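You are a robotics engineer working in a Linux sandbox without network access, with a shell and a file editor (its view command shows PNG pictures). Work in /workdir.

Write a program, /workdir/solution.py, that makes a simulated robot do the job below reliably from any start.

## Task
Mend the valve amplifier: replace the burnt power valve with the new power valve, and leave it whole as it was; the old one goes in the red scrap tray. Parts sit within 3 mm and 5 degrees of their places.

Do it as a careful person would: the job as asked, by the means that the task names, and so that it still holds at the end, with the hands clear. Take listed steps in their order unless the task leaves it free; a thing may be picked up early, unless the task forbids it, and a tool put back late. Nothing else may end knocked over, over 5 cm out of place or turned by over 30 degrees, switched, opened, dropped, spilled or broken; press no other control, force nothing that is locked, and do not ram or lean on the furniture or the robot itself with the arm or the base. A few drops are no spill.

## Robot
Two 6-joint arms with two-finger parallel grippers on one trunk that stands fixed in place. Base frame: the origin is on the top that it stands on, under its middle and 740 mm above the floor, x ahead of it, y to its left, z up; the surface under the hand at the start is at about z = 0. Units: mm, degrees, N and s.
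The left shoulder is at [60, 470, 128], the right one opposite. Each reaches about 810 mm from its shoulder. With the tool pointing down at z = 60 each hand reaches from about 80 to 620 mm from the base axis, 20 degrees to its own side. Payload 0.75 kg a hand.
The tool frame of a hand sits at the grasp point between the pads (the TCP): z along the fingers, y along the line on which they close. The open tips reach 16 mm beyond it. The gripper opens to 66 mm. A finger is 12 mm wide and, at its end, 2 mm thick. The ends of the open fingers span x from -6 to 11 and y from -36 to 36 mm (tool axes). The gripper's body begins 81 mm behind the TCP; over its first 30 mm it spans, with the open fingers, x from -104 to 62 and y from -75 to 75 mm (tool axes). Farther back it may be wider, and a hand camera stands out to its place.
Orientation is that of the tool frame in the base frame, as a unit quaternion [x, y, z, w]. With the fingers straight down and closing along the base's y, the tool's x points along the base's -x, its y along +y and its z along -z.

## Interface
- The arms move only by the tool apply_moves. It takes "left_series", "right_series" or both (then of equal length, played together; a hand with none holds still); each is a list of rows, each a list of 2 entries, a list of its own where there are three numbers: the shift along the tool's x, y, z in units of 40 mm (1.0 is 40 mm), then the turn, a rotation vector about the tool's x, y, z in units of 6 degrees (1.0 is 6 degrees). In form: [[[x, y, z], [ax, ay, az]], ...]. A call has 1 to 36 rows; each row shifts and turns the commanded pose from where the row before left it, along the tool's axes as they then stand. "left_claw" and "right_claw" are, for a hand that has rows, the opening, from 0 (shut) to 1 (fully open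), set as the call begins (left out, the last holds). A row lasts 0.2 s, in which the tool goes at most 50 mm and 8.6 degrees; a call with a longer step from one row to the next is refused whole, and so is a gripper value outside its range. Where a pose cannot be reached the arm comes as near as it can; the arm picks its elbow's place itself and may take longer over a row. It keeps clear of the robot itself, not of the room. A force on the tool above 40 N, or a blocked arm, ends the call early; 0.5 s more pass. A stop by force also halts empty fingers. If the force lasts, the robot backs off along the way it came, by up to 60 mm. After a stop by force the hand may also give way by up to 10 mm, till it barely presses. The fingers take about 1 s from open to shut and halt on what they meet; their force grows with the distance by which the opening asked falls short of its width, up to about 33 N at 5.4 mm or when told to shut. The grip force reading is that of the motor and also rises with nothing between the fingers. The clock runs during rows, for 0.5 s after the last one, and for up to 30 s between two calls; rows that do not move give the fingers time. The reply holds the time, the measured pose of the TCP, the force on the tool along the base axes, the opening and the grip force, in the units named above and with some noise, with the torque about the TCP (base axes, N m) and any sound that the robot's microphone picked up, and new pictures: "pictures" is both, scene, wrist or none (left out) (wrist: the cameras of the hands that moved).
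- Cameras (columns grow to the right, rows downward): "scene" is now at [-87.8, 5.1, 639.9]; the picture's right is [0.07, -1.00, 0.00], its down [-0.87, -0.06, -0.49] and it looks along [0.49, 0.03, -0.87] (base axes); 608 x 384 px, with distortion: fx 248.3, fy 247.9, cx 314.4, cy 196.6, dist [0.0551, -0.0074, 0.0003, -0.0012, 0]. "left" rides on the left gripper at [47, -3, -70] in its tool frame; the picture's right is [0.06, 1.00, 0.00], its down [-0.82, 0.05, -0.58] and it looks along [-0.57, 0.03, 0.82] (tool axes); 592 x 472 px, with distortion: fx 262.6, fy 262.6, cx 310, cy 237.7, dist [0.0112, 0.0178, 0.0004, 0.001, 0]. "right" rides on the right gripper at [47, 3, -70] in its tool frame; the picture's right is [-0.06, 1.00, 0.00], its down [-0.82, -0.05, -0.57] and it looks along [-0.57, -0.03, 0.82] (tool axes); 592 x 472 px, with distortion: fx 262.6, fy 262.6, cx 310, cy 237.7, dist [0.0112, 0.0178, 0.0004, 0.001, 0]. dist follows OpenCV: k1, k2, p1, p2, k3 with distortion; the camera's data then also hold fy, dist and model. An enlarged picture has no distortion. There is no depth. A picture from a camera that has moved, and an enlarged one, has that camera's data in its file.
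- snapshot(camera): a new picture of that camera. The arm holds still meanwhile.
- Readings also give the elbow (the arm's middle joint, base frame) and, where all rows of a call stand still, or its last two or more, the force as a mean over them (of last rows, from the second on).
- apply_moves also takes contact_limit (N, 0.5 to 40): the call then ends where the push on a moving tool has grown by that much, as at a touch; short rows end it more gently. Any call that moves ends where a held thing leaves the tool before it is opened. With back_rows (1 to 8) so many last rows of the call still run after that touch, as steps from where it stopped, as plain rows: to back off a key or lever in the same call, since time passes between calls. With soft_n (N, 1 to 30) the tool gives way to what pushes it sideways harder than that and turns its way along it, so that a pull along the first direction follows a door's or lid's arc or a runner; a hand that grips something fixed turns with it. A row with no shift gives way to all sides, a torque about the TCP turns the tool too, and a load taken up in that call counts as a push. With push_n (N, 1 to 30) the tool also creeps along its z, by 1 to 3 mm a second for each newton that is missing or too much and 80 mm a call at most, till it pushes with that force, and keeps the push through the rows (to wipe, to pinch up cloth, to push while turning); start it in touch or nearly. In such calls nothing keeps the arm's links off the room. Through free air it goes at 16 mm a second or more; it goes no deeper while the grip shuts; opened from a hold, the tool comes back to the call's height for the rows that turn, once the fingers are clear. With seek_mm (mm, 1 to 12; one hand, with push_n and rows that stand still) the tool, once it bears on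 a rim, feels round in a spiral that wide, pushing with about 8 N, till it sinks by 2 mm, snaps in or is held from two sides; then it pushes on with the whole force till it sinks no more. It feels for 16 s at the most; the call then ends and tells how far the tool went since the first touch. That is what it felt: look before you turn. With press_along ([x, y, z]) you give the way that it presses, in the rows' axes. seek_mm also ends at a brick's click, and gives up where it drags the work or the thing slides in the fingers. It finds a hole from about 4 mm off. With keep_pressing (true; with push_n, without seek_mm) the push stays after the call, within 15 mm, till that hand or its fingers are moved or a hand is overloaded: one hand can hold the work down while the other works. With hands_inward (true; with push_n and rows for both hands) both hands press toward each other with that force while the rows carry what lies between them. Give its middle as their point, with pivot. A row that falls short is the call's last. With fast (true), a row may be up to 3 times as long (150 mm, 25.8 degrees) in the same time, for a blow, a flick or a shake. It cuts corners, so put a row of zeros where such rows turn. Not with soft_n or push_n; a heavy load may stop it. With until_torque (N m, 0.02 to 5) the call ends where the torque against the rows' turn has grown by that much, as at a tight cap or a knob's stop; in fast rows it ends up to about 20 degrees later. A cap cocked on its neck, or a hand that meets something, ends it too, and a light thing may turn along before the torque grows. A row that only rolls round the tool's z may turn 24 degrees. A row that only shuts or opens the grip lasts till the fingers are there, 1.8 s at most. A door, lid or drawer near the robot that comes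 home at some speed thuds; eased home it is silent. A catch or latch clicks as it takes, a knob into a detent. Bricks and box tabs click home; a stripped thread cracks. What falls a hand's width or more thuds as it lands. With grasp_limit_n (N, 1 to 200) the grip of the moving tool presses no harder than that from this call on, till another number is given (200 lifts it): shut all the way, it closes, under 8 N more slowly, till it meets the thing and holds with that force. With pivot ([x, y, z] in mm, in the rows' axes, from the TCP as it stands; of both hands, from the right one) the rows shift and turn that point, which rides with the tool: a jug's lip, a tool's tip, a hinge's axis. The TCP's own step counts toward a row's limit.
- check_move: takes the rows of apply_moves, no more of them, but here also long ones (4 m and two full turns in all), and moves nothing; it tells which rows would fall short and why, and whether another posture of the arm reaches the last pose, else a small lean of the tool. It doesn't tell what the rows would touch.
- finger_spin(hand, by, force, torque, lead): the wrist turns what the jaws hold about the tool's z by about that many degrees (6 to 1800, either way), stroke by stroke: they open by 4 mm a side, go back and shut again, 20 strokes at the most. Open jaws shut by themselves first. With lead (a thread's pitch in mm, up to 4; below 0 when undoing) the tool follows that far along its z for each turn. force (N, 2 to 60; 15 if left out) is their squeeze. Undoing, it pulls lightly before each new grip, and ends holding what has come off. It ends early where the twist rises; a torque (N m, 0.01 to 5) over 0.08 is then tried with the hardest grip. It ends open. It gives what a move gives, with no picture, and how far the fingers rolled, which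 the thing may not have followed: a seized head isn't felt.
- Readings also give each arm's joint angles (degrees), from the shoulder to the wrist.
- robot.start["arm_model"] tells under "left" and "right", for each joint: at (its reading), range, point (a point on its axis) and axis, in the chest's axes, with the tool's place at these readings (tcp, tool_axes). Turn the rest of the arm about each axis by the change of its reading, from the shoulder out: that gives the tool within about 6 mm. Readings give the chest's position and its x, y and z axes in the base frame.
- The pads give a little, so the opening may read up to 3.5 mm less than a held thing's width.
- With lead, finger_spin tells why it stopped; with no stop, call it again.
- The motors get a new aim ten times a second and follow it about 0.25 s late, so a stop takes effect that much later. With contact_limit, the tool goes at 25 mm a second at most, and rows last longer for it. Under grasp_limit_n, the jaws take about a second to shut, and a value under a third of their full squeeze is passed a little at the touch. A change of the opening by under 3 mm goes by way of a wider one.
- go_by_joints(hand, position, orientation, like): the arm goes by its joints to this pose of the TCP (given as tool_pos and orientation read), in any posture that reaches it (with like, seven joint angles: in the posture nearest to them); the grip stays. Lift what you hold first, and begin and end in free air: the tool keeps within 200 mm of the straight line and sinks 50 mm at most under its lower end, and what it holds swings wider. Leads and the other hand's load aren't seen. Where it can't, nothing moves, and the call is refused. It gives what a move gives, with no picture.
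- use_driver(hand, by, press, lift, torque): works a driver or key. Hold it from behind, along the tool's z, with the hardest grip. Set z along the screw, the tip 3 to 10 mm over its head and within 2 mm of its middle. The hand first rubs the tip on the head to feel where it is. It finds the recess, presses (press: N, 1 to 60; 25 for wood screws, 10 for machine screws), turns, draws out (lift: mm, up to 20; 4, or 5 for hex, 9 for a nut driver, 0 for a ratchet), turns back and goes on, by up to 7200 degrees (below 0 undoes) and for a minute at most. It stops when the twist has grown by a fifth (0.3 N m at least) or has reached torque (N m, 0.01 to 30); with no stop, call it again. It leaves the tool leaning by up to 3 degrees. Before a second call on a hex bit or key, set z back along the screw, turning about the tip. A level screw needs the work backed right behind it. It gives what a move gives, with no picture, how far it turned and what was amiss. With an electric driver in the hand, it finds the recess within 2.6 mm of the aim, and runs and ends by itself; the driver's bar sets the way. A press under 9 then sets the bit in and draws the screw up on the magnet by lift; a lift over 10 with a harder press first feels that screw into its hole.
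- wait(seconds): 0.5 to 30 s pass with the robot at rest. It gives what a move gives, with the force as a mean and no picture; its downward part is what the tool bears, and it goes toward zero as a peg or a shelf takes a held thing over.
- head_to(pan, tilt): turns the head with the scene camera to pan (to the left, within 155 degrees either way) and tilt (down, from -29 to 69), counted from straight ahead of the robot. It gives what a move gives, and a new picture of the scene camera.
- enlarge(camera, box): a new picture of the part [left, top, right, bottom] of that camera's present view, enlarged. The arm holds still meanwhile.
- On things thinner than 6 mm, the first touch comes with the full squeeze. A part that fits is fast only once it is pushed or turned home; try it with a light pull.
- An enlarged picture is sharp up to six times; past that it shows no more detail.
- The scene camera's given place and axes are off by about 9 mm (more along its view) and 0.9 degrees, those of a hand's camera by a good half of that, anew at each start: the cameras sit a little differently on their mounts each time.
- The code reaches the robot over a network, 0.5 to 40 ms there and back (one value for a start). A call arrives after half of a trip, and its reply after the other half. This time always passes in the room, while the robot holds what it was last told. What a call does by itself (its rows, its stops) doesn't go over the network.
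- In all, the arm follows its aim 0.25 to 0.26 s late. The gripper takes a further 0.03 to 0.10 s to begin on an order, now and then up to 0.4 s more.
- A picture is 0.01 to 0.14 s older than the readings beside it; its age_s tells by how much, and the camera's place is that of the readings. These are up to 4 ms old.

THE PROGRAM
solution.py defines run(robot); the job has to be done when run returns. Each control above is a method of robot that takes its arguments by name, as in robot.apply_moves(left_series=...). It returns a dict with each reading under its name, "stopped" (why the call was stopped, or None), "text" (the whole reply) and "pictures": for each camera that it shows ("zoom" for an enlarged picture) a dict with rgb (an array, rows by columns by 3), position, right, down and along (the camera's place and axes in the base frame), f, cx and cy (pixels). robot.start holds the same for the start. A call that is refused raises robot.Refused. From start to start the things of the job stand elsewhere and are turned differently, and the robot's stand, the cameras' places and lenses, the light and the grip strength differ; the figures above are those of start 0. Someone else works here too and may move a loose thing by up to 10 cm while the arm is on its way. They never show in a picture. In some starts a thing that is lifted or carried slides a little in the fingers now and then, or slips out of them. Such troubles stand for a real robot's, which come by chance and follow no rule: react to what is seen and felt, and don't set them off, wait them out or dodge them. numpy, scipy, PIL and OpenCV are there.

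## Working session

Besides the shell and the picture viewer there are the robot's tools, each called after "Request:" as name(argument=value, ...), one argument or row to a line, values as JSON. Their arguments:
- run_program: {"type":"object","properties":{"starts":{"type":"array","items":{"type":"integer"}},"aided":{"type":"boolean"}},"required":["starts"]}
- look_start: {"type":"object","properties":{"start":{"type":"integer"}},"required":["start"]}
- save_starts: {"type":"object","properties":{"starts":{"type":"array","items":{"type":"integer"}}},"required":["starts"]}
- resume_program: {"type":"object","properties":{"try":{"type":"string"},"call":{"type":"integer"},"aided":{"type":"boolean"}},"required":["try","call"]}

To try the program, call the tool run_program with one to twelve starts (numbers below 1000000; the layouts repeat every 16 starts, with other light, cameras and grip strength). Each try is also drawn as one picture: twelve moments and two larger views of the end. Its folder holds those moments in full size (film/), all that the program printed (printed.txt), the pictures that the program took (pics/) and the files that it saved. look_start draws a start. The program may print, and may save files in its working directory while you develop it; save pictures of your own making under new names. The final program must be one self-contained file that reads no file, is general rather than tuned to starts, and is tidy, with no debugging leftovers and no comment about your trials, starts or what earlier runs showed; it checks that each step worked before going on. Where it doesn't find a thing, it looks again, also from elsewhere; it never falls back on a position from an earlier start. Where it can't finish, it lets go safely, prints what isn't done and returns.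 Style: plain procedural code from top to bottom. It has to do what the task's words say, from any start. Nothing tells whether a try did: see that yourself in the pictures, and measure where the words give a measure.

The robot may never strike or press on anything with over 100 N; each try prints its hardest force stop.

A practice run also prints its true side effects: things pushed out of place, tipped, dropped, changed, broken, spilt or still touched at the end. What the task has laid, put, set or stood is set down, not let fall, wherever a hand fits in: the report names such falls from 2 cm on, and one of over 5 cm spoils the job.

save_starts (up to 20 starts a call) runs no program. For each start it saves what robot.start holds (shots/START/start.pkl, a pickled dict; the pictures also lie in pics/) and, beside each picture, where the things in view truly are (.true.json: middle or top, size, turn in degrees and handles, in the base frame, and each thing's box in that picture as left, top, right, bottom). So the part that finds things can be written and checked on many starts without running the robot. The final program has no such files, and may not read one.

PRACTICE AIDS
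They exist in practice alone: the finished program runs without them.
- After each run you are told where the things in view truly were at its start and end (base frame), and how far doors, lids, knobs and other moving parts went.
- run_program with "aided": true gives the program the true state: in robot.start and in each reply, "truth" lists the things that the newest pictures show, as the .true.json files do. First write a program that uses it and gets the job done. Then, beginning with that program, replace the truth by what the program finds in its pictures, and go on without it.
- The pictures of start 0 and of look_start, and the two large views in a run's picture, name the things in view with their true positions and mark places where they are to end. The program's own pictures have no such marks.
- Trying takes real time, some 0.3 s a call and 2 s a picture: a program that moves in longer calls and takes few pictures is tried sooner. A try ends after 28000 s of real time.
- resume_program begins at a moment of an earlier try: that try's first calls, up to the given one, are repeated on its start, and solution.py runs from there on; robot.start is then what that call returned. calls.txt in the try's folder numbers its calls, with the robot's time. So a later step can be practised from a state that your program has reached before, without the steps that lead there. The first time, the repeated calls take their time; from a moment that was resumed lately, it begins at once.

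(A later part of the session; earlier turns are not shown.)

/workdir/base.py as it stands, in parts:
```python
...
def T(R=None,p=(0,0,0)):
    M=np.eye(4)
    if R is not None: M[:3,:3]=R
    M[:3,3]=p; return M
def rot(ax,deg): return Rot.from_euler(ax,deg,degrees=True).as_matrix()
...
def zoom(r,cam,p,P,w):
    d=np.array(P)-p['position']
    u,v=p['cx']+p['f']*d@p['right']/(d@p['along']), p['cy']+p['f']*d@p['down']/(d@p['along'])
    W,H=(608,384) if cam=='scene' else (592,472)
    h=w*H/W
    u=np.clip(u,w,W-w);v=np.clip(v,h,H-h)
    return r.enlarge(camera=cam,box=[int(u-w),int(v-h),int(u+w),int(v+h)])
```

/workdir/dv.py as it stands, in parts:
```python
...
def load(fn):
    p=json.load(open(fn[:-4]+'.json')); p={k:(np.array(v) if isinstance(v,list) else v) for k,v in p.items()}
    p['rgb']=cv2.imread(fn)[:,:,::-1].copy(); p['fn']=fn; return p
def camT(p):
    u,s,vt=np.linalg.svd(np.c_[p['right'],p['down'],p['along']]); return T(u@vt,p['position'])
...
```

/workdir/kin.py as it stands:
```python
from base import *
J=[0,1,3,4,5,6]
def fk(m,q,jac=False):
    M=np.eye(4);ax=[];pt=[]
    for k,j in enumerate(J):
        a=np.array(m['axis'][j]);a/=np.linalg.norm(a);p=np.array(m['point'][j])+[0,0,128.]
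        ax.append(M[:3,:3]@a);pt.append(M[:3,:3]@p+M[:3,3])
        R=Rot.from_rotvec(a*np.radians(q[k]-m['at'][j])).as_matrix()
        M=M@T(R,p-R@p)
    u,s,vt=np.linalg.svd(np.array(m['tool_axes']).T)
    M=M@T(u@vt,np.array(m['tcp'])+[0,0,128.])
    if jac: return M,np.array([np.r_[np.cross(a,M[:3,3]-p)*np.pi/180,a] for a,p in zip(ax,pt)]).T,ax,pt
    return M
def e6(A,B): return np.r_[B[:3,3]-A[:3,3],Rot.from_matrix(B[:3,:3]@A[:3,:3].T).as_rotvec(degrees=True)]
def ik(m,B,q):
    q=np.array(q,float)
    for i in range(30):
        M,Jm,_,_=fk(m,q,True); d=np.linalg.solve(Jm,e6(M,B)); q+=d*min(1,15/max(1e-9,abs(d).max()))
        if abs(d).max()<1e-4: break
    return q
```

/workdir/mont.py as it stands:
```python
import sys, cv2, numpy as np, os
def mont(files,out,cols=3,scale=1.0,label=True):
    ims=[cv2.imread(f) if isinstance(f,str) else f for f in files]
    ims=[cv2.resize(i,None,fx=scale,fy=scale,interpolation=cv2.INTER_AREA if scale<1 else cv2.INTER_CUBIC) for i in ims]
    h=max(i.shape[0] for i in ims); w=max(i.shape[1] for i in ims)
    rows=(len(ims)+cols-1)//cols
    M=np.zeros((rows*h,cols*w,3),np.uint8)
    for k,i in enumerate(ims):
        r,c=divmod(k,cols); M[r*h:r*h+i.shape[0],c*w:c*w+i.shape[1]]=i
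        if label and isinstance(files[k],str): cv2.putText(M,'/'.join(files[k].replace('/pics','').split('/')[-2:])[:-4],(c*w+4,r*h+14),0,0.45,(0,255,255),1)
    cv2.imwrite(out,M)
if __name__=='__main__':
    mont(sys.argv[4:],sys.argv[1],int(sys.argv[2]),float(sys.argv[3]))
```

View /workdir/v/m.png

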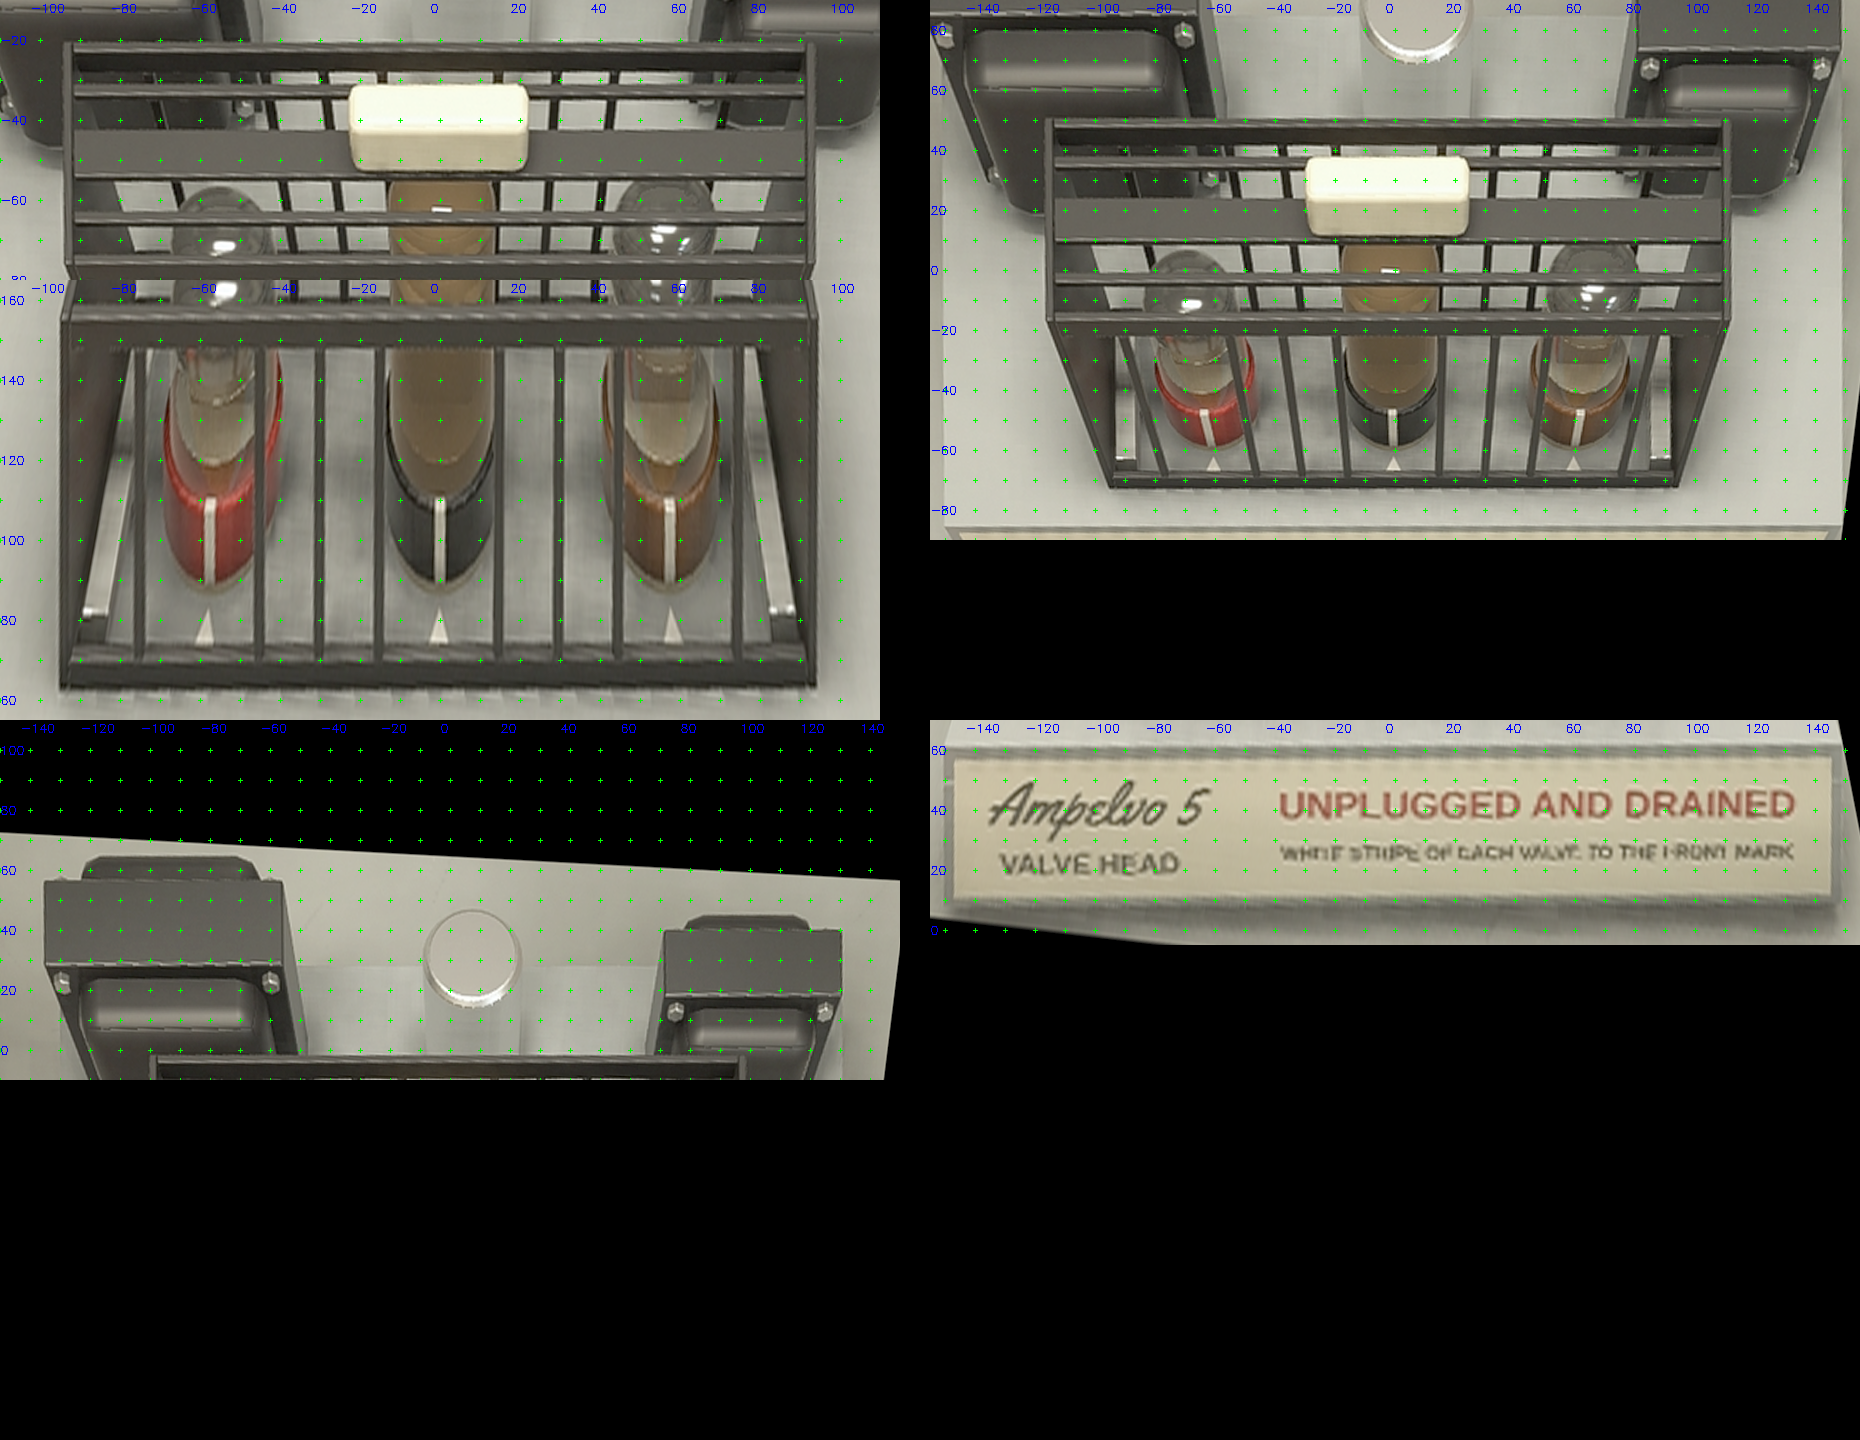

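```bash
cd /workdir; cat > vis.py <<'EOF'
import itertools
import cv2
import numpy as np
from scipy.spatial import ConvexHull
from scipy.spatial.transform import Rotation


# ---------------------------------------------------------------- poses

def frame(position=(0, 0, 0), turn=(0, 0, 0)):
    """A 4 x 4 pose from a position (mm) and a rotation vector (degrees) or matrix."""
    pose = np.eye(4)
    pose[:3, 3] = position
    pose[:3, :3] = turn if np.ndim(turn) == 2 else Rotation.from_rotvec(turn, degrees=True).as_matrix()
    return pose


def gap(a, b):
    """Shift (mm) and turn (degrees) from pose a to pose b, in their common axes."""
    turn = Rotation.from_matrix(b[:3, :3] @ a[:3, :3].T).as_rotvec(degrees=True)
    return np.r_[b[:3, 3] - a[:3, 3], turn]


def nudged(pose, step):
    """The pose shifted, and turned about its own origin, by a step as gap() gives it."""
    return frame(pose[:3, 3] + step[:3], frame(turn=step[3:])[:3, :3] @ pose[:3, :3])


def carried(pose, points):
    return np.asarray(points, float) @ pose[:3, :3].T + pose[:3, 3]


def unit(v):
    v = np.asarray(v, float)
    return v / np.maximum(norm(v, axis=-1, keepdims=True), 1e-9)


inv, norm = np.linalg.inv, np.linalg.norm

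# ---------------------------------------------------------------- shapes

BLACK, GREY, CREAM, WHITE = (45, 43, 40), (150, 148, 138), (225, 215, 180), (205, 200, 190)
RED, BROWN, WOOD = (150, 35, 30), (100, 65, 35), (175, 125, 60)


def solid(points, colour, traced=True):
    """A convex solid. Without a colour it only hides things; untraced, its outline is not used."""
    points = np.array(points, float)
    hull = ConvexHull(points)
    faces = hull.equations
    edges = [(corners[k - 1], corners[k - 2], i, j)
             for i, corners in enumerate(hull.simplices) for k, j in enumerate(hull.neighbors[i])
             if j > i and faces[i, :3] @ faces[j, :3] < 0.99999]
    middle = (points.min(0) + points.max(0)) / 2
    return dict(points=points, faces=faces, planes=np.unique(faces.round(6), axis=0), edges=np.array(edges),
                colour=np.array(colour or (np.nan,) * 3, float), traced=traced and colour is not None,
                middle=middle, radius=norm(points - middle, axis=1).max())


def block(xs, ys, zs, colour, rounding=0, traced=True):
    points = []
    for sides in itertools.product((0, 1), repeat=3):
        corner = np.array([sorted(span)[side] for span, side in zip((xs, ys, zs), sides)], float)
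        outward = 2 * np.array(sides) - 1
        ways = [w for w in itertools.product((0, 0.414, 1), repeat=3) if max(w) == 1 and min(w) != 0.414]
        points += [corner + outward * rounding * (unit(w) - 1) for w in ways] if rounding else [corner]
    return solid(points, colour, traced)


def lathe(profile, colour, at=(0, 0, 0), traced=True):
    """A solid of revolution about z from (radius, height) pairs."""
    angles = np.radians(np.arange(0, 360, 10))
    return solid([np.add(at, (r * np.cos(a), r * np.sin(a), z)) for r, z in profile for a in angles], colour, traced)


# ---------------------------------------------------------------- fitting shapes to pictures

def camera_pose(picture):
    axes = np.c_[picture['right'], picture['down'], picture['along']]
    return frame(picture['position'], Rotation.from_matrix(axes).as_matrix())


def view_of(picture, pose):
    """A picture with the pose that its camera is taken to have."""
    return dict(rgb=picture['rgb'].astype(np.float32), pose=pose, dist=np.array(picture.get('dist', [0.0] * 5)),
                f=np.array([picture['f'], picture.get('fy', picture['f'])]), c=np.array([picture['cx'], picture['cy']]))


def pixels(view, points):
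    local = (np.asarray(points, float) - view['pose'][:3, 3]) @ view['pose'][:3, :3]
    x, y = np.moveaxis(np.clip(local[..., :2] / np.maximum(local[..., 2:], 1), -2, 2), -1, 0)
    k1, k2, p1, p2, k3 = view['dist']
    r = x * x + y * y
    grow = 1 + r * (k1 + r * (k2 + r * k3))
    bent = [x * grow + 2 * p1 * x * y + p2 * (r + 2 * x * x), y * grow + p1 * (r + 2 * y * y) + 2 * p2 * x * y]
    return np.stack(bent, -1) * view['f'] + view['c']


def rays(view, spots):
    flat = (np.asarray(spots, float).reshape(-1, 1, 2) - view['c']) / view['f']
    flat = cv2.undistortPoints(flat, np.eye(3), view['dist'])[:, 0]
    return unit(np.c_[flat, np.ones(len(flat))] @ view['pose'][:3, :3].T)


def in_picture(view, spots, margin=3):
    return ((spots > margin) & (spots < np.array(view['rgb'].shape[1::-1]) - 1 - margin)).all(-1)


def sample(image, spots):
    """Image values at an array of pixel places."""
    grid = np.float32(spots).reshape(-1, spots.shape[-2], 2)
    values = cv2.remap(image, grid, None, cv2.INTER_LINEAR, borderMode=cv2.BORDER_REPLICATE)
    return values.reshape(spots.shape[:-1] + image.shape[2:])


def cast(bodies, eye, ways):
    """Distance and colour of what each ray meets first; bodies are (solids, pose) pairs."""
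    depth, colour = np.full(len(ways), np.inf), np.tile(np.array(GREY, float), (len(ways), 1))
    for solids, pose in bodies:
        start, local = carried(inv(pose), eye), ways @ pose[:3, :3]
        for part in solids:
            toward = part['middle'] - start
            near = np.flatnonzero(toward @ toward - (local @ toward) ** 2 < part['radius'] ** 2)
            slope = local[near] @ part['planes'][:, :3].T + 1e-12
            reach = -(part['planes'][:, :3] @ start + part['planes'][:, 3]) / slope
            enter, leave = np.where(slope < 0, reach, 0).max(1), np.where(slope > 0, reach, np.inf).min(1)
            hit = (enter < leave) & (enter < depth[near])
            depth[near[hit]], colour[near[hit]] = enter[hit], part['colour']
    return depth, colour


def outline(view, solids, pose, others=(), spacing=5):
    """Points on the visible outline (body axes), the outward normals in the picture and the colour steps there."""
    eye = view['pose'][:3, 3]
    start = carried(inv(pose), eye)
    points, normals, colours, tags = [], [], [], []
    for index, part in enumerate(solids):
        if not part['traced']:
            continue
        facing = part['faces'][:, :3] @ start + part['faces'][:, 3] > 0
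        rim = part['edges'][facing[part['edges'][:, 2]] != facing[part['edges'][:, 3]]]
        a, b = part['points'][rim[:, 0]], part['points'][rim[:, 1]]
        lengths = norm(unit(a - start) - unit(b - start), axis=1) * view['f'][0] + 1e-9
        along = np.arange(spacing / 2, lengths.sum(), spacing)
        edge = np.searchsorted(np.cumsum(lengths), along)
        share = (np.cumsum(lengths)[edge] - along) / lengths[edge]
        outward = unit(np.cross(a - start, b - start))
        outward *= np.sign(outward @ (start - part['points'].mean(0)))[:, None]
        points.append(a[edge] + (b - a)[edge] * share[:, None])
        normals.append(outward[edge])
        colours.append(np.tile(part['colour'], (len(edge), 1)))
        tags.append(np.c_[np.full(len(edge), index), rim[edge, :2], share])  #DEV
    points, normals, colours = np.vstack(points), np.vstack(normals) @ pose[:3, :3].T, np.vstack(colours)
    keep = in_picture(view, pixels(view, carried(pose, points)))
    points, normals, colours = points[keep], normals[keep], colours[keep]
    tags = np.vstack(tags)[keep]  #DEV
    sight = carried(pose, points) - eye
    distance = norm(sight, axis=1)
    pixel = normals * distance[:, None] / view['f'][0]
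    depth, behind = cast([(solids, pose), *others], eye, unit(np.vstack([sight + k * pixel for k in (-2, 0.3, 2)])))
    depth, behind = depth.reshape(3, -1), behind.reshape(3, -1, 3)
    step = behind[1] - colours
    keep = (depth[1] > distance - 1.5) & (norm(step, axis=1) > 60)
    keep &= (norm(behind[0] - colours, axis=1) < 1) & (norm(behind[2] - behind[1], axis=1) < 60)
    across = unit(pixels(view, eye + sight + np.cross(unit(sight), pixel)) - pixels(view, eye + sight))
    outline.tags = tags[keep]  #DEV
    return points[keep], np.c_[across[:, 1], -across[:, 0]][keep], unit(step[keep])


def find_edges(view, spots, normals, steps, reach):
    """For each spot: how far along its normal the matching edge lies (pixels), and how clear it is (0 to 1)."""
    offsets = np.arange(-reach - 1.5, reach + 1.6, 0.5)
    lines = spots[:, None] + normals[:, None] * offsets[:, None]
    sideways = (normals[:, ::-1] * (1, -1))[:, None]
    profile = sum(sample(view['rgb'], lines + k * sideways) for k in (-1.2, 0, 1.2)) / 3
    rise = np.einsum('nkc,nc->nk', profile[:, 4:] - profile[:, :-4], steps)
    clear = np.clip(rise / (0.4 * profile[:, 2:-2].mean(2) + 10), 0, 1)[:, 1:-1]
    clear *= (rise[:, 1:-1] >= rise[:, :-2]) & (rise[:, 1:-1] > rise[:, 2:]) & (clear > 0.2)
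    offsets = offsets[3:-3]
    best = np.argmax(clear / (1 + (offsets / reach) ** 2), 1)
    rows = np.arange(len(best))
    before, at, after = (rise[rows, best + k] for k in range(3))
    fine = np.clip((after - before) / np.maximum(2 * at - before - after, 1e-6), -1, 1) / 4
    return offsets[best] + fine, clear[rows, best]
EOF
cat > ba.py <<'EOF'
from dv import *
from vis import *
def slopes(view,pose,pts,nrm):
    s0=pixels(view,carried(pose,pts))
    return s0,np.stack([((pixels(view,carried(nudged(pose,d*0.01),pts))-s0)*nrm).sum(1)/0.01 for d in np.eye(6)],1)
def fit1(view,solids,pose,others=(),reaches=(10,7,5,3,2,2),sig=(30,30,30,10,10,10)):
    prior=pose
    for reach in reaches:
        pts,nrm,st=outline(view,solids,pose,others)
        if len(pts)<10: return pose,0
        s0,A=slopes(view,pose,pts,nrm)
        off,cl=find_edges(view,s0,nrm,st,reach)
        x=np.zeros(6);W=np.diag(1/np.array(sig,float)**2)
        for sc in (1,.7,.5,.3,.25):
            w=cl/(1+((off-A@x)/(reach*sc))**2)**2*.2
            x=np.linalg.solve(A.T@(A*w[:,None])+W,A.T@(w*off)+W@gap(pose,prior))
        pose=nudged(pose,x)
    return pose,np.mean((abs(off-A@x)<1)*(cl>0))
def coarse(view,solids,pose,others=(),deg=7,n=4):
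    pts,nrm,st=outline(view,solids,pose,others,9)
    s=view['f'][0]/130
    g=cv2.GaussianBlur(np.log(view['rgb'].mean(2)+20),(0,0),s)
    G=np.dstack(np.gradient(g)[::-1])*s
    C=view['pose'];P=carried(inv(C)@pose,pts);v0=dict(view,pose=np.eye(4))
    g1=np.arange(-deg,deg+.1,.5);cand=np.array(list(itertools.product(g1,g1,np.arange(-deg,deg+.1,1.5))))
    Rs=Rot.from_rotvec(cand,degrees=True).as_matrix()
    sp=pixels(v0,np.einsum('kij,nj->kni',Rs,P))
    sc=np.tanh((sample(G,sp)*nrm).sum(-1)*np.sign(st.sum(1))*8).mean(1)
    out=[];used=[]
    for i in np.argsort(-sc):
        if all(norm((cand[i]-u)*(1,1,.4))>1.3 for u in used):
            used.append(cand[i]);out.append(fit1(view,solids,C@frame(turn=cand[i])@inv(C)@pose,others))
            if len(out)==n: break
    return max(out,key=lambda o:o[1])
def draw(view,bodies,others=(),s=1.0):
    im=cv2.resize(view['rgb'][:,:,::-1].astype(np.uint8),None,fx=s,fy=s,interpolation=cv2.INTER_CUBIC).copy()
    for i,(solids,pose) in enumerate(bodies):
        pts,nrm,st=outline(view,solids,pose,list(others)+bodies[:i]+bodies[i+1:])
        if not len(pts): continue
        sp=pixels(view,carried(pose,pts));off,cl=find_edges(view,sp,nrm,st,2)
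        for q,o,c in zip(sp,off,cl): cv2.circle(im,tuple(np.round(((q+.5)*s-.5)*16).astype(int).tolist()),12,(0,255,0) if c>0 and abs(o)<1 else (0,0,255),-1,cv2.LINE_AA,4)
    return im
def bundle(make,par,free,obs,reaches=(5,4,3,2,2),prior=3.0):
    """obs: list of dict(view,pose,others,key); make(par,key)->solids"""
    par=dict(par)
    for reach in reaches:
        keys=set(o['key'] for o in obs)
        S={k:make(par,k) for k in keys}
        D={k:[[(b['points']-a['points'])/0.01 for a,b in zip(S[k],make(dict(par,**{n:par[n]+0.01}),k))] for n in free] for k in keys}
        As=[];bs=[];cs=[]
        for i,o in enumerate(obs):
            v=o['view'];pts,nrm,st=outline(v,S[o['key']],o['pose'],o.get('others',()),3);tg=outline.tags
            s0,A=slopes(v,o['pose'],pts,nrm);off,cl=find_edges(v,s0,nrm,st,reach)
            Ap=np.zeros((len(pts),len(free)+6*len(obs)));Ap[:,len(free)+6*i:len(free)+6*i+6]=A
            G=A[:,:3]@o['pose'][:3,:3]
            for si in np.unique(tg[:,0]).astype(int):
                m=tg[:,0]==si;a=tg[m,1].astype(int);b=tg[m,2].astype(int);t=tg[m,3:]
                for j in range(len(free)):
                    d=D[o['key']][j][si];Ap[m,j]=((d[a]*(1-t)+d[b]*t)*G[m]).sum(1)
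            As.append(Ap);bs.append(off);cs.append(cl);o['q']=np.mean((abs(off)<1)*(cl>0))
        A=np.vstack(As);b=np.concatenate(bs);c=np.concatenate(cs);x=np.zeros(A.shape[1])
        W=np.diag(np.r_[np.full(len(free),1/prior**2),np.concatenate([1/np.array(o.get('sig',[30]*6),float)**2 for o in obs])])
        for sc in (1,.6,.4,.3):
            w=c/(1+((b-A@x)/(reach*sc))**2)**2*.2
            H=A.T@(A*w[:,None])+W;x=np.linalg.solve(H,A.T@(w*b))
        for j,n in enumerate(free): par[n]+=x[j]
        for i,o in enumerate(obs): o['pose']=nudged(o['pose'],x[len(free)+6*i:][:6])
    sd=np.sqrt(np.diag(inv(H)))
    print('q',np.round([o['q'] for o in obs],2),'med',np.median(abs(b[c>0])).round(2))
    print(', '.join(f'{n}={par[n]:.2f}'+(f'(±{sd[j]:.1f})' if sd[j]>.3 else '') for j,n in enumerate(free)))
    return par
EOF
cat > m1.py <<'EOF'
from ba import *
P=dict(L=95,W=28,H=156,te=2,tr=2,hb=70,ht=148,bw=1.5,bt=2,sw=6,st=2,ry=16,rw=1.5,rt=2,hl=22,hw=6,hh=174,hr=2.5,b1=15,b2=30,b3=45,b4=75,
 ax0=-135,ax1=-56,ay0=29,ay1=57,az=134,aix=9,aoy=17,aiz=7,ar=7,bx0=74,bx1=134,by0=31,by1=53,bz=118,bix=7,boy=13,biz=6,br=6)
def cage(p):
    S=[];y=-45
    for s in (-1,1):
        S.append(block((s*p['L'],s*(p['L']-p['te'])),(y-p['W'],y+p['W']),(62,p['H']),BLACK))
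        ys=(y+s*p['W'],y+s*(p['W']-p['tr']))
        S+=[block((-94,94),ys,zs,BLACK) for zs in ((62,p['hb']),(p['ht'],p['H']))]
        S+=[block((t*p[b]-p['bw'],t*p[b]+p['bw']),(y+s*p['W'],y+s*(p['W']-p['bt'])),(65,152),BLACK) for t in (-1,1) for b in ('b1','b2','b3','b4')]
        S.append(block((-94,94),(y+s*p['ry']-p['rw'],y+s*p['ry']+p['rw']),(p['H']-p['rt'],p['H']),BLACK))
    S.append(block((-94,94),(y-p['sw'],y+p['sw']),(p['H']-p['st'],p['H']),BLACK))
    S.append(block((-p['hl'],p['hl']),(y-p['hw'],y+p['hw']),(p['H'],p['hh']),CREAM,p['hr']))
    return S
def amp(p):
    S=[]
    for t in 'ab':
        g=lambda n:p[t+n]
        S.append(block((g('x0'),g('x1')),(g('y0'),g('y1')),(62,g('z')),BLACK))
        S.append(block((g('x0')+g('ix'),g('x1')-g('ix')),(g('y0')-g('oy'),g('y1')+g('oy')),(62+g('iz'),g('z')-g('iz')),BLACK,g('r')))
    S.append(lathe([(17,62),(17,125)],None,(8,42,0)))
    return S
def make(p,key):
    return cage(p)+amp(p)+[lathe([(16.5,62),(16.5,84),(14,h-8),(8,h)],None,(x,-45,0)) for x,h in ((-60,128),(0,144),(60,136))]
FING=[solid([(x,s*y,z) for x,y,z in [(-10,28,22),(10,28,22),(-10,42,22),(10,42,22),(-40,28,-70),(35,28,-70),(-40,70,-70),(35,70,-70)]],None) for s in (-1,1)]
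if __name__=='__main__':
    A=T(rot('z',-90),[255,8,0]);S=make(P,0);obs=[]
    L=pickle.load(open('runs/003_start12/log.pkl','rb'))
    for fn in ['runs/002_start12/pics/001_zoom.png','runs/002_start14/pics/001_zoom.png']+sorted(glob.glob('runs/003_start12/pics/*zoom.png')):
        p=load(fn);v=view_of(p,camT(p));A0=A if 'start12' in fn else T(rot('z',-124),[225,-24,0])
        n=int(fn.split('/')[-1][:3]);oth=[(FING,pose(L[n-1][2],'left'))] if '003_start' in fn else []
        t=time.time();X,q=coarse(v,S,A0,oth,7 if oth else 2)
        print(fn[-20:],round(q,2),gap(v['pose'],A0@inv(X)@v['pose']),round(time.time()-t,1))
        obs.append(dict(view=v,pose=X,others=oth,key=0,fn=fn,A0=A0))
    par=bundle(make,P,[k for k in P if k!='L'],obs,(7,6,5,4,3,2,2))
    pickle.dump((par,obs),open('m1.pkl','wb'))
    S=make(par,0)
    mont([draw(o['view'],[(S,o['pose'])],o['others']) for o in [obs[i] for i in (0,1,2,5,7,9)]],'v/m.png',3)
EOF
python3 m1.py
```

```text
12/pics/001_zoom.png 0.88 [  7.57   2.99 -13.96   0.41   0.45  -0.29] 0.7
14/pics/001_zoom.png 0.93 [-0.45  2.18 -0.94 -0.37  0.07  1.  ] 0.6Traceback (most recent call last):
  File "/workdir/m1.py", line 31, in <module>
    n=int(fn.split('/')[-1][:3]);oth=[(FING,pose(L[n-1][2],'left'))] if '003_start' in fn else []
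                                            ~~~~^^^^^^^^^^^^^^^^^^
  File "/workdir/base.py", line 25, in pose
    def pose(o,h): return T(Rot.from_quat(o[h+'_orientation']).as_matrix(),o[h+'_tool_pos'])
                                          ~^^^^^^^^^^^^^^^^^^
KeyError: 'left_orientation'
```

View /workdir/v/m.png

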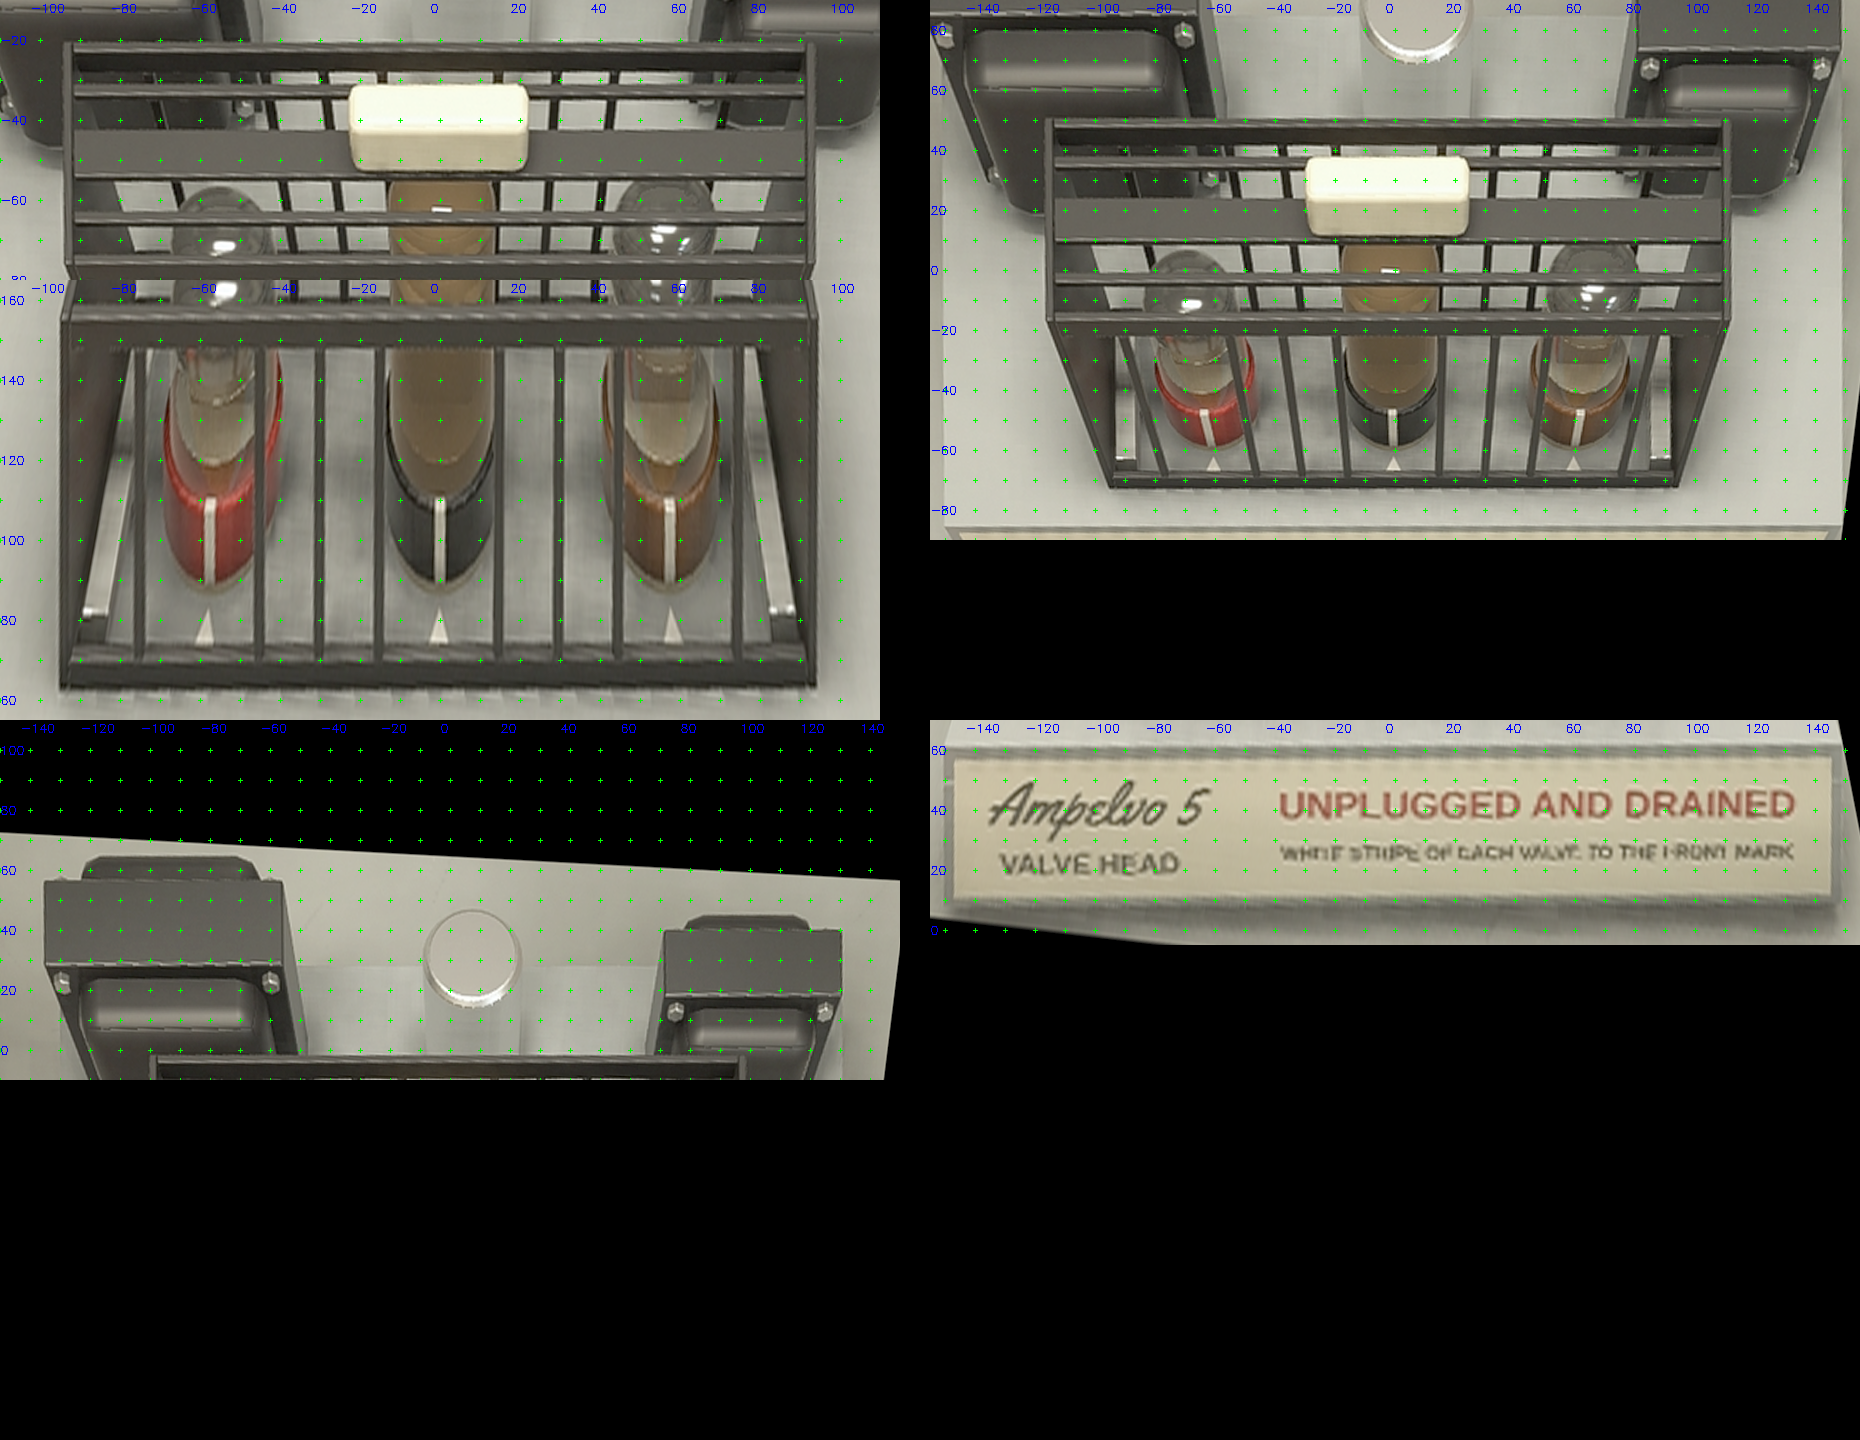

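```bash
cd /workdir; sed -i 's/L\[n-1\]/L[n-2]/' m1.py; python3 m1.py; head -4 runs/003_start12/calls.txt
```

```text
12/pics/001_zoom.png 0.88 [  7.57   2.99 -13.96   0.41   0.45  -0.29] 0.7
14/pics/001_zoom.png 0.93 [-0.45  2.18 -0.94 -0.37  0.07  1.  ] 0.6
12/pics/008_zoom.png 0.82 [-7.52  0.1  -2.2  -1.52  2.63  2.14] 1.7
12/pics/011_zoom.png 0.91 [-9.17 -0.73 -1.62 -1.37  2.9   2.83] 1.1
12/pics/014_zoom.png 0.78 [-7.93  1.23 -2.92 -1.02  2.44  2.9 ] 1.3
12/pics/017_zoom.png 0.87 [-3.66  6.67 -6.01 -1.53  1.98  2.2 ] 1.3
12/pics/020_zoom.png 0.84 [-4.88  5.34 -5.7  -1.34  2.13  2.94] 1.4
12/pics/023_zoom.png 0.83 [-5.98  5.33 -6.05 -1.74  2.19  3.29] 1.1
12/pics/026_zoom.png 0.87 [ 0.15  3.45 -6.   -1.68  1.68  2.46] 1.3
12/pics/029_zoom.png 0.83 [ 2.02  3.29 -6.02 -2.15  1.28  2.05] 1.2
12/pics/032_zoom.png 0.86 [-5.9   6.05 -5.89 -1.81  2.2   2.59] 1.4
12/pics/035_zoom.png 0.82 [-7.12 -0.04 -1.99 -1.53  2.59  1.93] 1.2
12/pics/038_zoom.png 0.8 [-6.67 -1.11 -1.05 -1.87  2.56  1.95] 1.5
12/pics/041_zoom.png 0.86 [-4.79 -3.3  -2.66 -2.15  2.31  2.26] 1.4
12/pics/044_zoom.png 0.78 [-4.11 -3.79 -2.01 -2.42  2.7   3.04] 1.6
q [0.97 0.97 0.94 0.99 0.92 0.96 0.95 0.97 0.93 0.88 0.98 0.95 0.95 0.95 0.95] med 0.12
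W=27.94, H=155.57, te=2.18, tr=2.51, hb=69.39, ht=148.57, bw=1.17, bt=2.23, sw=5.98, st=1.57, ry=16.00, rw=1.47, rt=1.57, hl=22.05, hw=6.02, hh=173.99(±0.3), hr=3.39, b1=15.04, b2=30.07, b3=45.10, b4=75.15, ax0=-135.02, ax1=-55.31, ay0=28.84, ay1=57.21, az=133.19(±0.4), aix=8.14, aoy=17.79, aiz=5.57(±0.5), ar=8.97(±0.6), bx0=74.26, bx1=135.72, by0=31.53, by1=54.21, bz=116.49(±0.4), bix=6.36(±0.5), boy=14.22(±0.3), biz=5.47(±0.5), br=8.44(±0.8)
1 1.1 s head_to
2 3.9 s apply_moves
3 4.8 s apply_moves
4 5.8 s apply_moves
```

```bash
cd /workdir; cat > rec.py <<'EOF'


# DEV recorder
import pickle as _pk, time as _tm
class _Rec:
    def __init__(s,robot):
        s.r=robot; s.Refused=robot.Refused; s.start=robot.start; s.n=0; s.put('start',{},robot.start)
    def put(s,n,k,o):
        o=dict(o)
        if o.get('pictures'): o['pictures']={c:dict(p,rgb=cv2.imencode('.png',p['rgb'])[1]) for c,p in o['pictures'].items()}
        with open('log.pkl','ab') as f: _pk.dump((n,k,o),f)
    def __getattr__(s,n):
        def f(**k):
            o=getattr(s.r,n)(**k); s.n+=1; _N[0]=s.n
            if o.get('truth'): TRUTH.update({('tray' if 'tray' in t['name'] else t['name'].split()[0]):t for t in o['truth'] if 'centre' in t and 'size' in t})
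            s.put(n,k,o)
            odd=[l for l in o.get('text','').split('\n') if n not in('enlarge','snapshot') and not l.startswith(('time_s','left_','right_','chest','head pan','left joints allow','right joints allow'))]
            if odd or o.get('stopped'): note('  !',n,o.get('stopped'),odd)
            return o
        return f
_N=[0];TRUTH={}
def note(*a):
    with np.printoptions(precision=2,suppress=True,linewidth=250), open('out.txt','a') as f:
        print(_N[0],*[round(float(x),2) if isinstance(x,(float,np.floating)) else x for x in a],file=f)
def tru(k): 
    t=TRUTH.get(k); return (k,t['centre'],t['yaw'],t['tilt']) if t else ''
_run=run
def run(robot):
    return _run(_Rec(robot))
EOF
cat >> dv.py <<'EOF'
def logs(d):
    L=[]
    if not d.startswith('runs'): d=glob.glob('runs/'+d)[0]
    with open(d+'/log.pkl','rb') as f:
        while True:
            try: L.append(pickle.load(f))
            except EOFError: return L
def pic(L,i,cam=None):
    ps=L[i][2]['pictures']; p=ps[cam or list(ps)[0]]
    return dict(p,rgb=cv2.imdecode(p['rgb'],1))
def state(L,i):
    while 'left_tool_pos' not in L[i][2]: i-=1
    return L[i][2]
def show(L,items,cols=3,scale=1.0,out='v/m.png',gamma=1):
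    ims=[]
    for it in items:
        i,cam=it if isinstance(it,tuple) else (it,None)
        im=(255*(pic(L,i,cam)['rgb'][:,:,::-1]/255.)**gamma).astype(np.uint8).copy(); cv2.putText(im,str(i),(4,20),0,0.7,(0,255,255),2); ims.append(im)
    mont(ims,out,cols,scale)
def pics(L): return [(i,c) for i,(n,k,o) in enumerate(L) for c in (o.get('pictures') or {})]
EOF
cat > arm.py <<'EOF'


# ---------------------------------------------------------------- moving an arm

JOINTS = [0, 1, 3, 4, 5, 6]
FRICTION = np.array([0.26, 0.6, 0.34, 0.1, 0.11, 0.14])  # half the dead band of each joint, degrees
SAG = np.array([0, -1.2, -0.5, 0, -0.08, 0])  # command less reading in the middle of that band
DOWN = np.diag([-1.0, 1.0, -1.0])
STILL = [[0.0] * 3, [0.0] * 3]


def new_hand(robot, side):
    hand = dict(side=side, model=robot.start['arm_model'][side], chest=np.array(robot.start['chest position']))
    take_reading(hand, robot.start, lost=True)
    return hand


def kinematics(hand, angles):
    """Tool pose at these joint angles, and its change for a degree of each joint."""
    model, pose, axes, points = hand['model'], frame(hand['chest']), [], []
    for joint, angle in zip(JOINTS, angles):
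        axis, point = unit(model['axis'][joint]), np.array(model['point'][joint])
        axes.append(pose[:3, :3] @ axis)
        points.append(carried(pose, point))
        pose = pose @ frame(point, axis * (angle - model['at'][joint])) @ frame(-point)
    pose = pose @ frame(model['tcp'], Rotation.from_matrix(np.transpose(model['tool_axes'])).as_matrix())
    return pose, np.c_[np.radians(np.cross(axes, pose[:3, 3] - points)), axes].T


def angles_for(hand, pose, angles):
    for _ in range(25):
        now, slopes = kinematics(hand, angles)
        step = np.linalg.solve(slopes.T @ slopes + 1e-4 * np.eye(6), slopes.T @ gap(now, pose))
        angles = angles + step / max(1, abs(step).max() / 15)
        if abs(step).max() < 0.005:
            break
    return angles


def take_reading(hand, reply, lost=False):
    side = hand['side']
    hand['reply'] = reply
    hand['read'] = frame(reply[side + '_tool_pos'], Rotation.from_quat(reply[side + '_orientation']).as_matrix())
    hand['angles'] = angles_for(hand, hand['read'], np.array(reply[side + '_joint angles'])[JOINTS])
    hand['width'] = reply[side + '_gripper_width']
    hand['force'] = np.array(reply.get(side + '_mean force', reply[side + '_contact_force']))
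    if lost:
        hand['command'] = hand['angles'] + SAG


def between(a, b, mm, degrees):
    step = gap(a, b)
    count = int(np.ceil(max(norm(step[:3]) / mm, norm(step[3:]) / degrees, 1e-6)))
    return [nudged(a, step * k / count) for k in range(1, count + 1)]


def send(robot, hand, commands, **options):
    """Plays a list of commanded joint angles as rows."""
    side, last, rows = hand['side'], kinematics(hand, hand['command'])[0], []
    for angles in commands:
        for pose in between(last, kinematics(hand, angles)[0], 48, 8.3):
            step = gap(np.eye(4), inv(last) @ pose)
            rows.append([(step[:3] / 40).tolist(), (step[3:] / 6).tolist()])
            last = pose
    hand['command'] = commands[-1]
    for first in range(0, len(rows), 36):
        reply = robot.apply_moves(**{side + '_series': rows[first:first + 36]}, **options)
        short = bool(reply['stopped']) or 'out of reach' in reply['text']
        take_reading(hand, reply, lost=short)
        if short:
            return False
    return True


def move(robot, hand, goal, mm=30, degrees=7, **options):
    angles, offset, lead, commands = hand['angles'], hand['command'] - hand['angles'], np.zeros(6), []
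    for pose in between(hand['read'], goal, mm, degrees):
        step = angles_for(hand, pose, angles) - angles
        angles = angles + step
        lead = np.clip(lead + step * 8, -FRICTION, FRICTION)
        commands.append(angles + offset + lead)
    return send(robot, hand, commands + commands[-1:] * 3 + [angles + offset], **options)
EOF
cat > e3.py <<'EOF'
def zoom(robot,cam,view,P,w):
    u,v=pixels(view,P);H,W=view['rgb'].shape[:2];h=w*H/W
    u=np.clip(u,w,W-w);v=np.clip(v,h,H-h)
    return robot.enlarge(camera=cam,box=[int(u-w),int(v-h),int(u+w),int(v+h)])['pictures']['zoom']
def R_(*v): return frame(turn=v)[:3,:3]
def run(robot):
    R=new_hand(robot,'right');L=new_hand(robot,'left')
    p=robot.head_to(pan=0,tilt=55)['pictures']['scene'];sv=view_of(p,camera_pose(p))
    move(robot,L,frame((300,400,300),DOWN)); note(gap(L['read'],frame((300,400,300),DOWN)))
    B=frame((330,-200,200),DOWN)
    rng=np.random.default_rng(0)
    for k in range(6):
        for i in range(3):
            move(robot,R,B); note(gap(B,R['read']),'c-m',R['command']-R['angles'],R['force'])
        B=nudged(B,rng.normal(size=6)*[3,3,3,.7,.7,1]);note('')
    for roll in (0,45,90,-90,-135):
        B=frame((170,-60,330),R_(0,-20,0)@R_(60,0,0)@DOWN@R_(0,0,roll-90))
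        move(robot,R,B)
        zoom(robot,'scene',sv,carried(R['read'],[0,0,-35]),80)
    for c in (1,.7,.45,.2,0):
        send(robot,R,[R['command']]*4,right_claw=c,pictures='wrist'); note(R['width'])
    zoom(robot,'scene',sv,carried(R['read'],[0,0,-80]),200)
EOF
cat vis.py arm.py e3.py rec.py > solution.py
```

```text
(no output)
```

Request:
run_program(
  starts=[8],
  aided=true,
)

```text
start 8: the program ran to its end; ended at 61 s after 36 calls; force stops 0; side effects: none; picture: runs/005_start8/film.png
truly, at the start (base frame, mm): grey valve amplifier middle [264.0, -23.0, 67.0], turned -71.0 degrees; red driver valve middle [202.0, 19.0, 90.0], turned -71.0 degrees; new power valve middle [190.0, -319.0, 46.0], turned 6.0 degrees; brown rectifier valve middle [241.0, -94.0, 94.0], turned -71.0 degrees; black valve cage middle [222.0, -38.0, 118.0], turned -71.0 degrees; burnt power valve middle [222.0, -38.0, 98.0], turned -71.0 degrees; red scrap tray top [69.0, 250.0, 4.0], turned -78.0 degrees; wooden valve holder middle [120.0, -265.0, 12.0], turned -88.0 degrees; red scrap tray middle [69.0, 250.0, 15.0], turned -78.0 degrees
truly, at the end (base frame, mm): grey valve amplifier middle [264.0, -23.0, 67.0], turned -71.0 degrees; red driver valve middle [202.0, 19.0, 90.0], turned -71.0 degrees; new power valve middle [190.0, -319.0, 46.0], turned 6.0 degrees; brown rectifier valve middle [241.0, -94.0, 94.0], turned -71.0 degrees; black valve cage middle [222.0, -38.0, 118.0], turned -71.0 degrees; burnt power valve middle [222.0, -38.0, 98.0], turned -71.0 degrees; red scrap tray top [69.0, 250.0, 4.0], turned -78.0 degrees; blue polishing cloth middle [472.0, 438.0, 1.0], its own corners [[344.0, 569.0, 2.0], [339.0, 320.0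, 1.0], [592.0, 312.0, 1.0], [596.0, 562.0, 1.0]], 100% lying open; wooden valve holder middle [120.0, -265.0, 12.0], turned -88.0 degrees; red scrap tray middle [69.0, 250.0, 15.0], turned -78.0 degrees
```

```bash
cd /workdir; d=$(ls -d runs/* | tail -1); cat $d/out.txt; python3 -c "
from dv import *
L=logs('$d');P=pics(L)[4:];print(P);show(L,P[:5]+[P[10],P[5],P[7],P[9]],3,1,gamma=0.6)"
```

```text
2 [ 2.9   0.4  -4.1   0.11  0.92 -0.11]
3 [-0.1  -0.2  -2.   -0.34  0.11 -0.23] c-m [-0.07 -1.41 -0.62  0.16 -0.08 -0.32] [1.1 1.9 0.8]
4 [ 0.4  -0.3   0.8   0.11  0.    0.11] c-m [ 0.04 -1.35 -0.53  0.08 -0.14 -0.08] [ 0.1 -0.5 -0.6]
5 [ 0.5   0.    0.7   0.11 -0.11  0.11] c-m [ 0.1  -1.3  -0.46  0.08 -0.09  0.09] [1.5 1.2 0.4]
5 
6 [-1.48  0.8  -0.32 -0.19  0.15  0.1 ] c-m [-0.16 -1.37 -0.44  0.11 -0.29 -0.07] [-2.6 -0.8 -1.6]
7 [-0.28  0.3   0.08  0.04 -0.08 -0.02] c-m [-0.24 -1.32 -0.49  0.14 -0.2  -0.17] [-0.4  0.3 -1. ]
8 [ 0.12 -0.1   0.18  0.04 -0.08 -0.02] c-m [-0.23 -1.26 -0.53  0.17 -0.13 -0.18] [-0.6 -0.3 -1.4]
8 
9 [ 0.51 -1.34 -0.91  0.01  0.35 -0.06] c-m [ 0.1  -1.32 -0.63 -0.09 -0.21  0.1 ] [-2.6 -2.2 -2. ]
10 [ 1.21 -0.34  0.39 -0.1  -0.22 -0.18] c-m [ 0.14 -1.37 -0.49  0.15 -0.21 -0.05] [ 0.  -0.6 -1.5]
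11 [-0.09  0.16 -0.31  0.24  0.01 -0.06] c-m [ 0.21 -1.28 -0.67 -0.03  0.04 -0.04] [1.8 1.8 0.7]
11 
12 [-0.11 -0.29  1.23 -0.05 -0.07  0.25] c-m [ 0.18 -1.19 -0.55  0.06 -0.15  0.19] [3.5 1.7 1.2]
13 [-0.81  0.31 -0.87  0.07  0.04  0.02] c-m [ 0.1  -1.12 -0.8  -0.02  0.06  0.13] [1.8 1.5 0.1]
14 [-0.21 -0.49  0.23 -0.28  0.04  0.14] c-m [ 0.04 -1.17 -0.7   0.14 -0.22  0.21] [-1.9 -1.9 -0.9]
14 
15 [ 0.35  1.28  0.61  0.14 -0.06 -0.2 ] c-m [-0.03 -1.29 -0.43  0.09 -0.23 -0.05] [ 0.9  0.5 -0.4]
16 [ 0.55  1.28  0.41  0.26 -0.18 -0.08] c-m [-0.08 -1.33 -0.3   0.05 -0.01 -0.18] [3.7 4.1 2. ]
17 [-1.15 -0.92 -1.39 -0.2   0.39 -0.09] c-m [-0.03 -1.35 -0.53 -0.1  -0.18 -0.21] [ 1.4  0.8 -0.1]
17 
18 [ 1.44 -0.1  -0.76 -0.02 -0.2   0.26] c-m [ 0.05 -1.46 -0.55  0.06  0.08  0.12] [ 3.1  1.5 -0.6]
19 [-0.56  0.5  -0.26 -0.01  0.02 -0.2 ] c-m [-0.06 -1.48 -0.57  0.05  0.08 -0.19] [ 1.6  0.3 -0.3]
20 [-0.76  0.   -0.06 -0.02  0.14 -0.08] c-m [-0.09 -1.46 -0.61 -0.04 -0.02 -0.3 ] [2.1 2.8 0.9]
20 
31 66.2
32 45.8
33 30.0
34 13.1
35 0.1
[(22, 'zoom'), (24, 'zoom'), (26, 'zoom'), (28, 'zoom'), (30, 'zoom'), (31, 'right'), (32, 'right'), (33, 'right'), (34, 'right'), (35, 'right'), (36, 'zoom')]
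```

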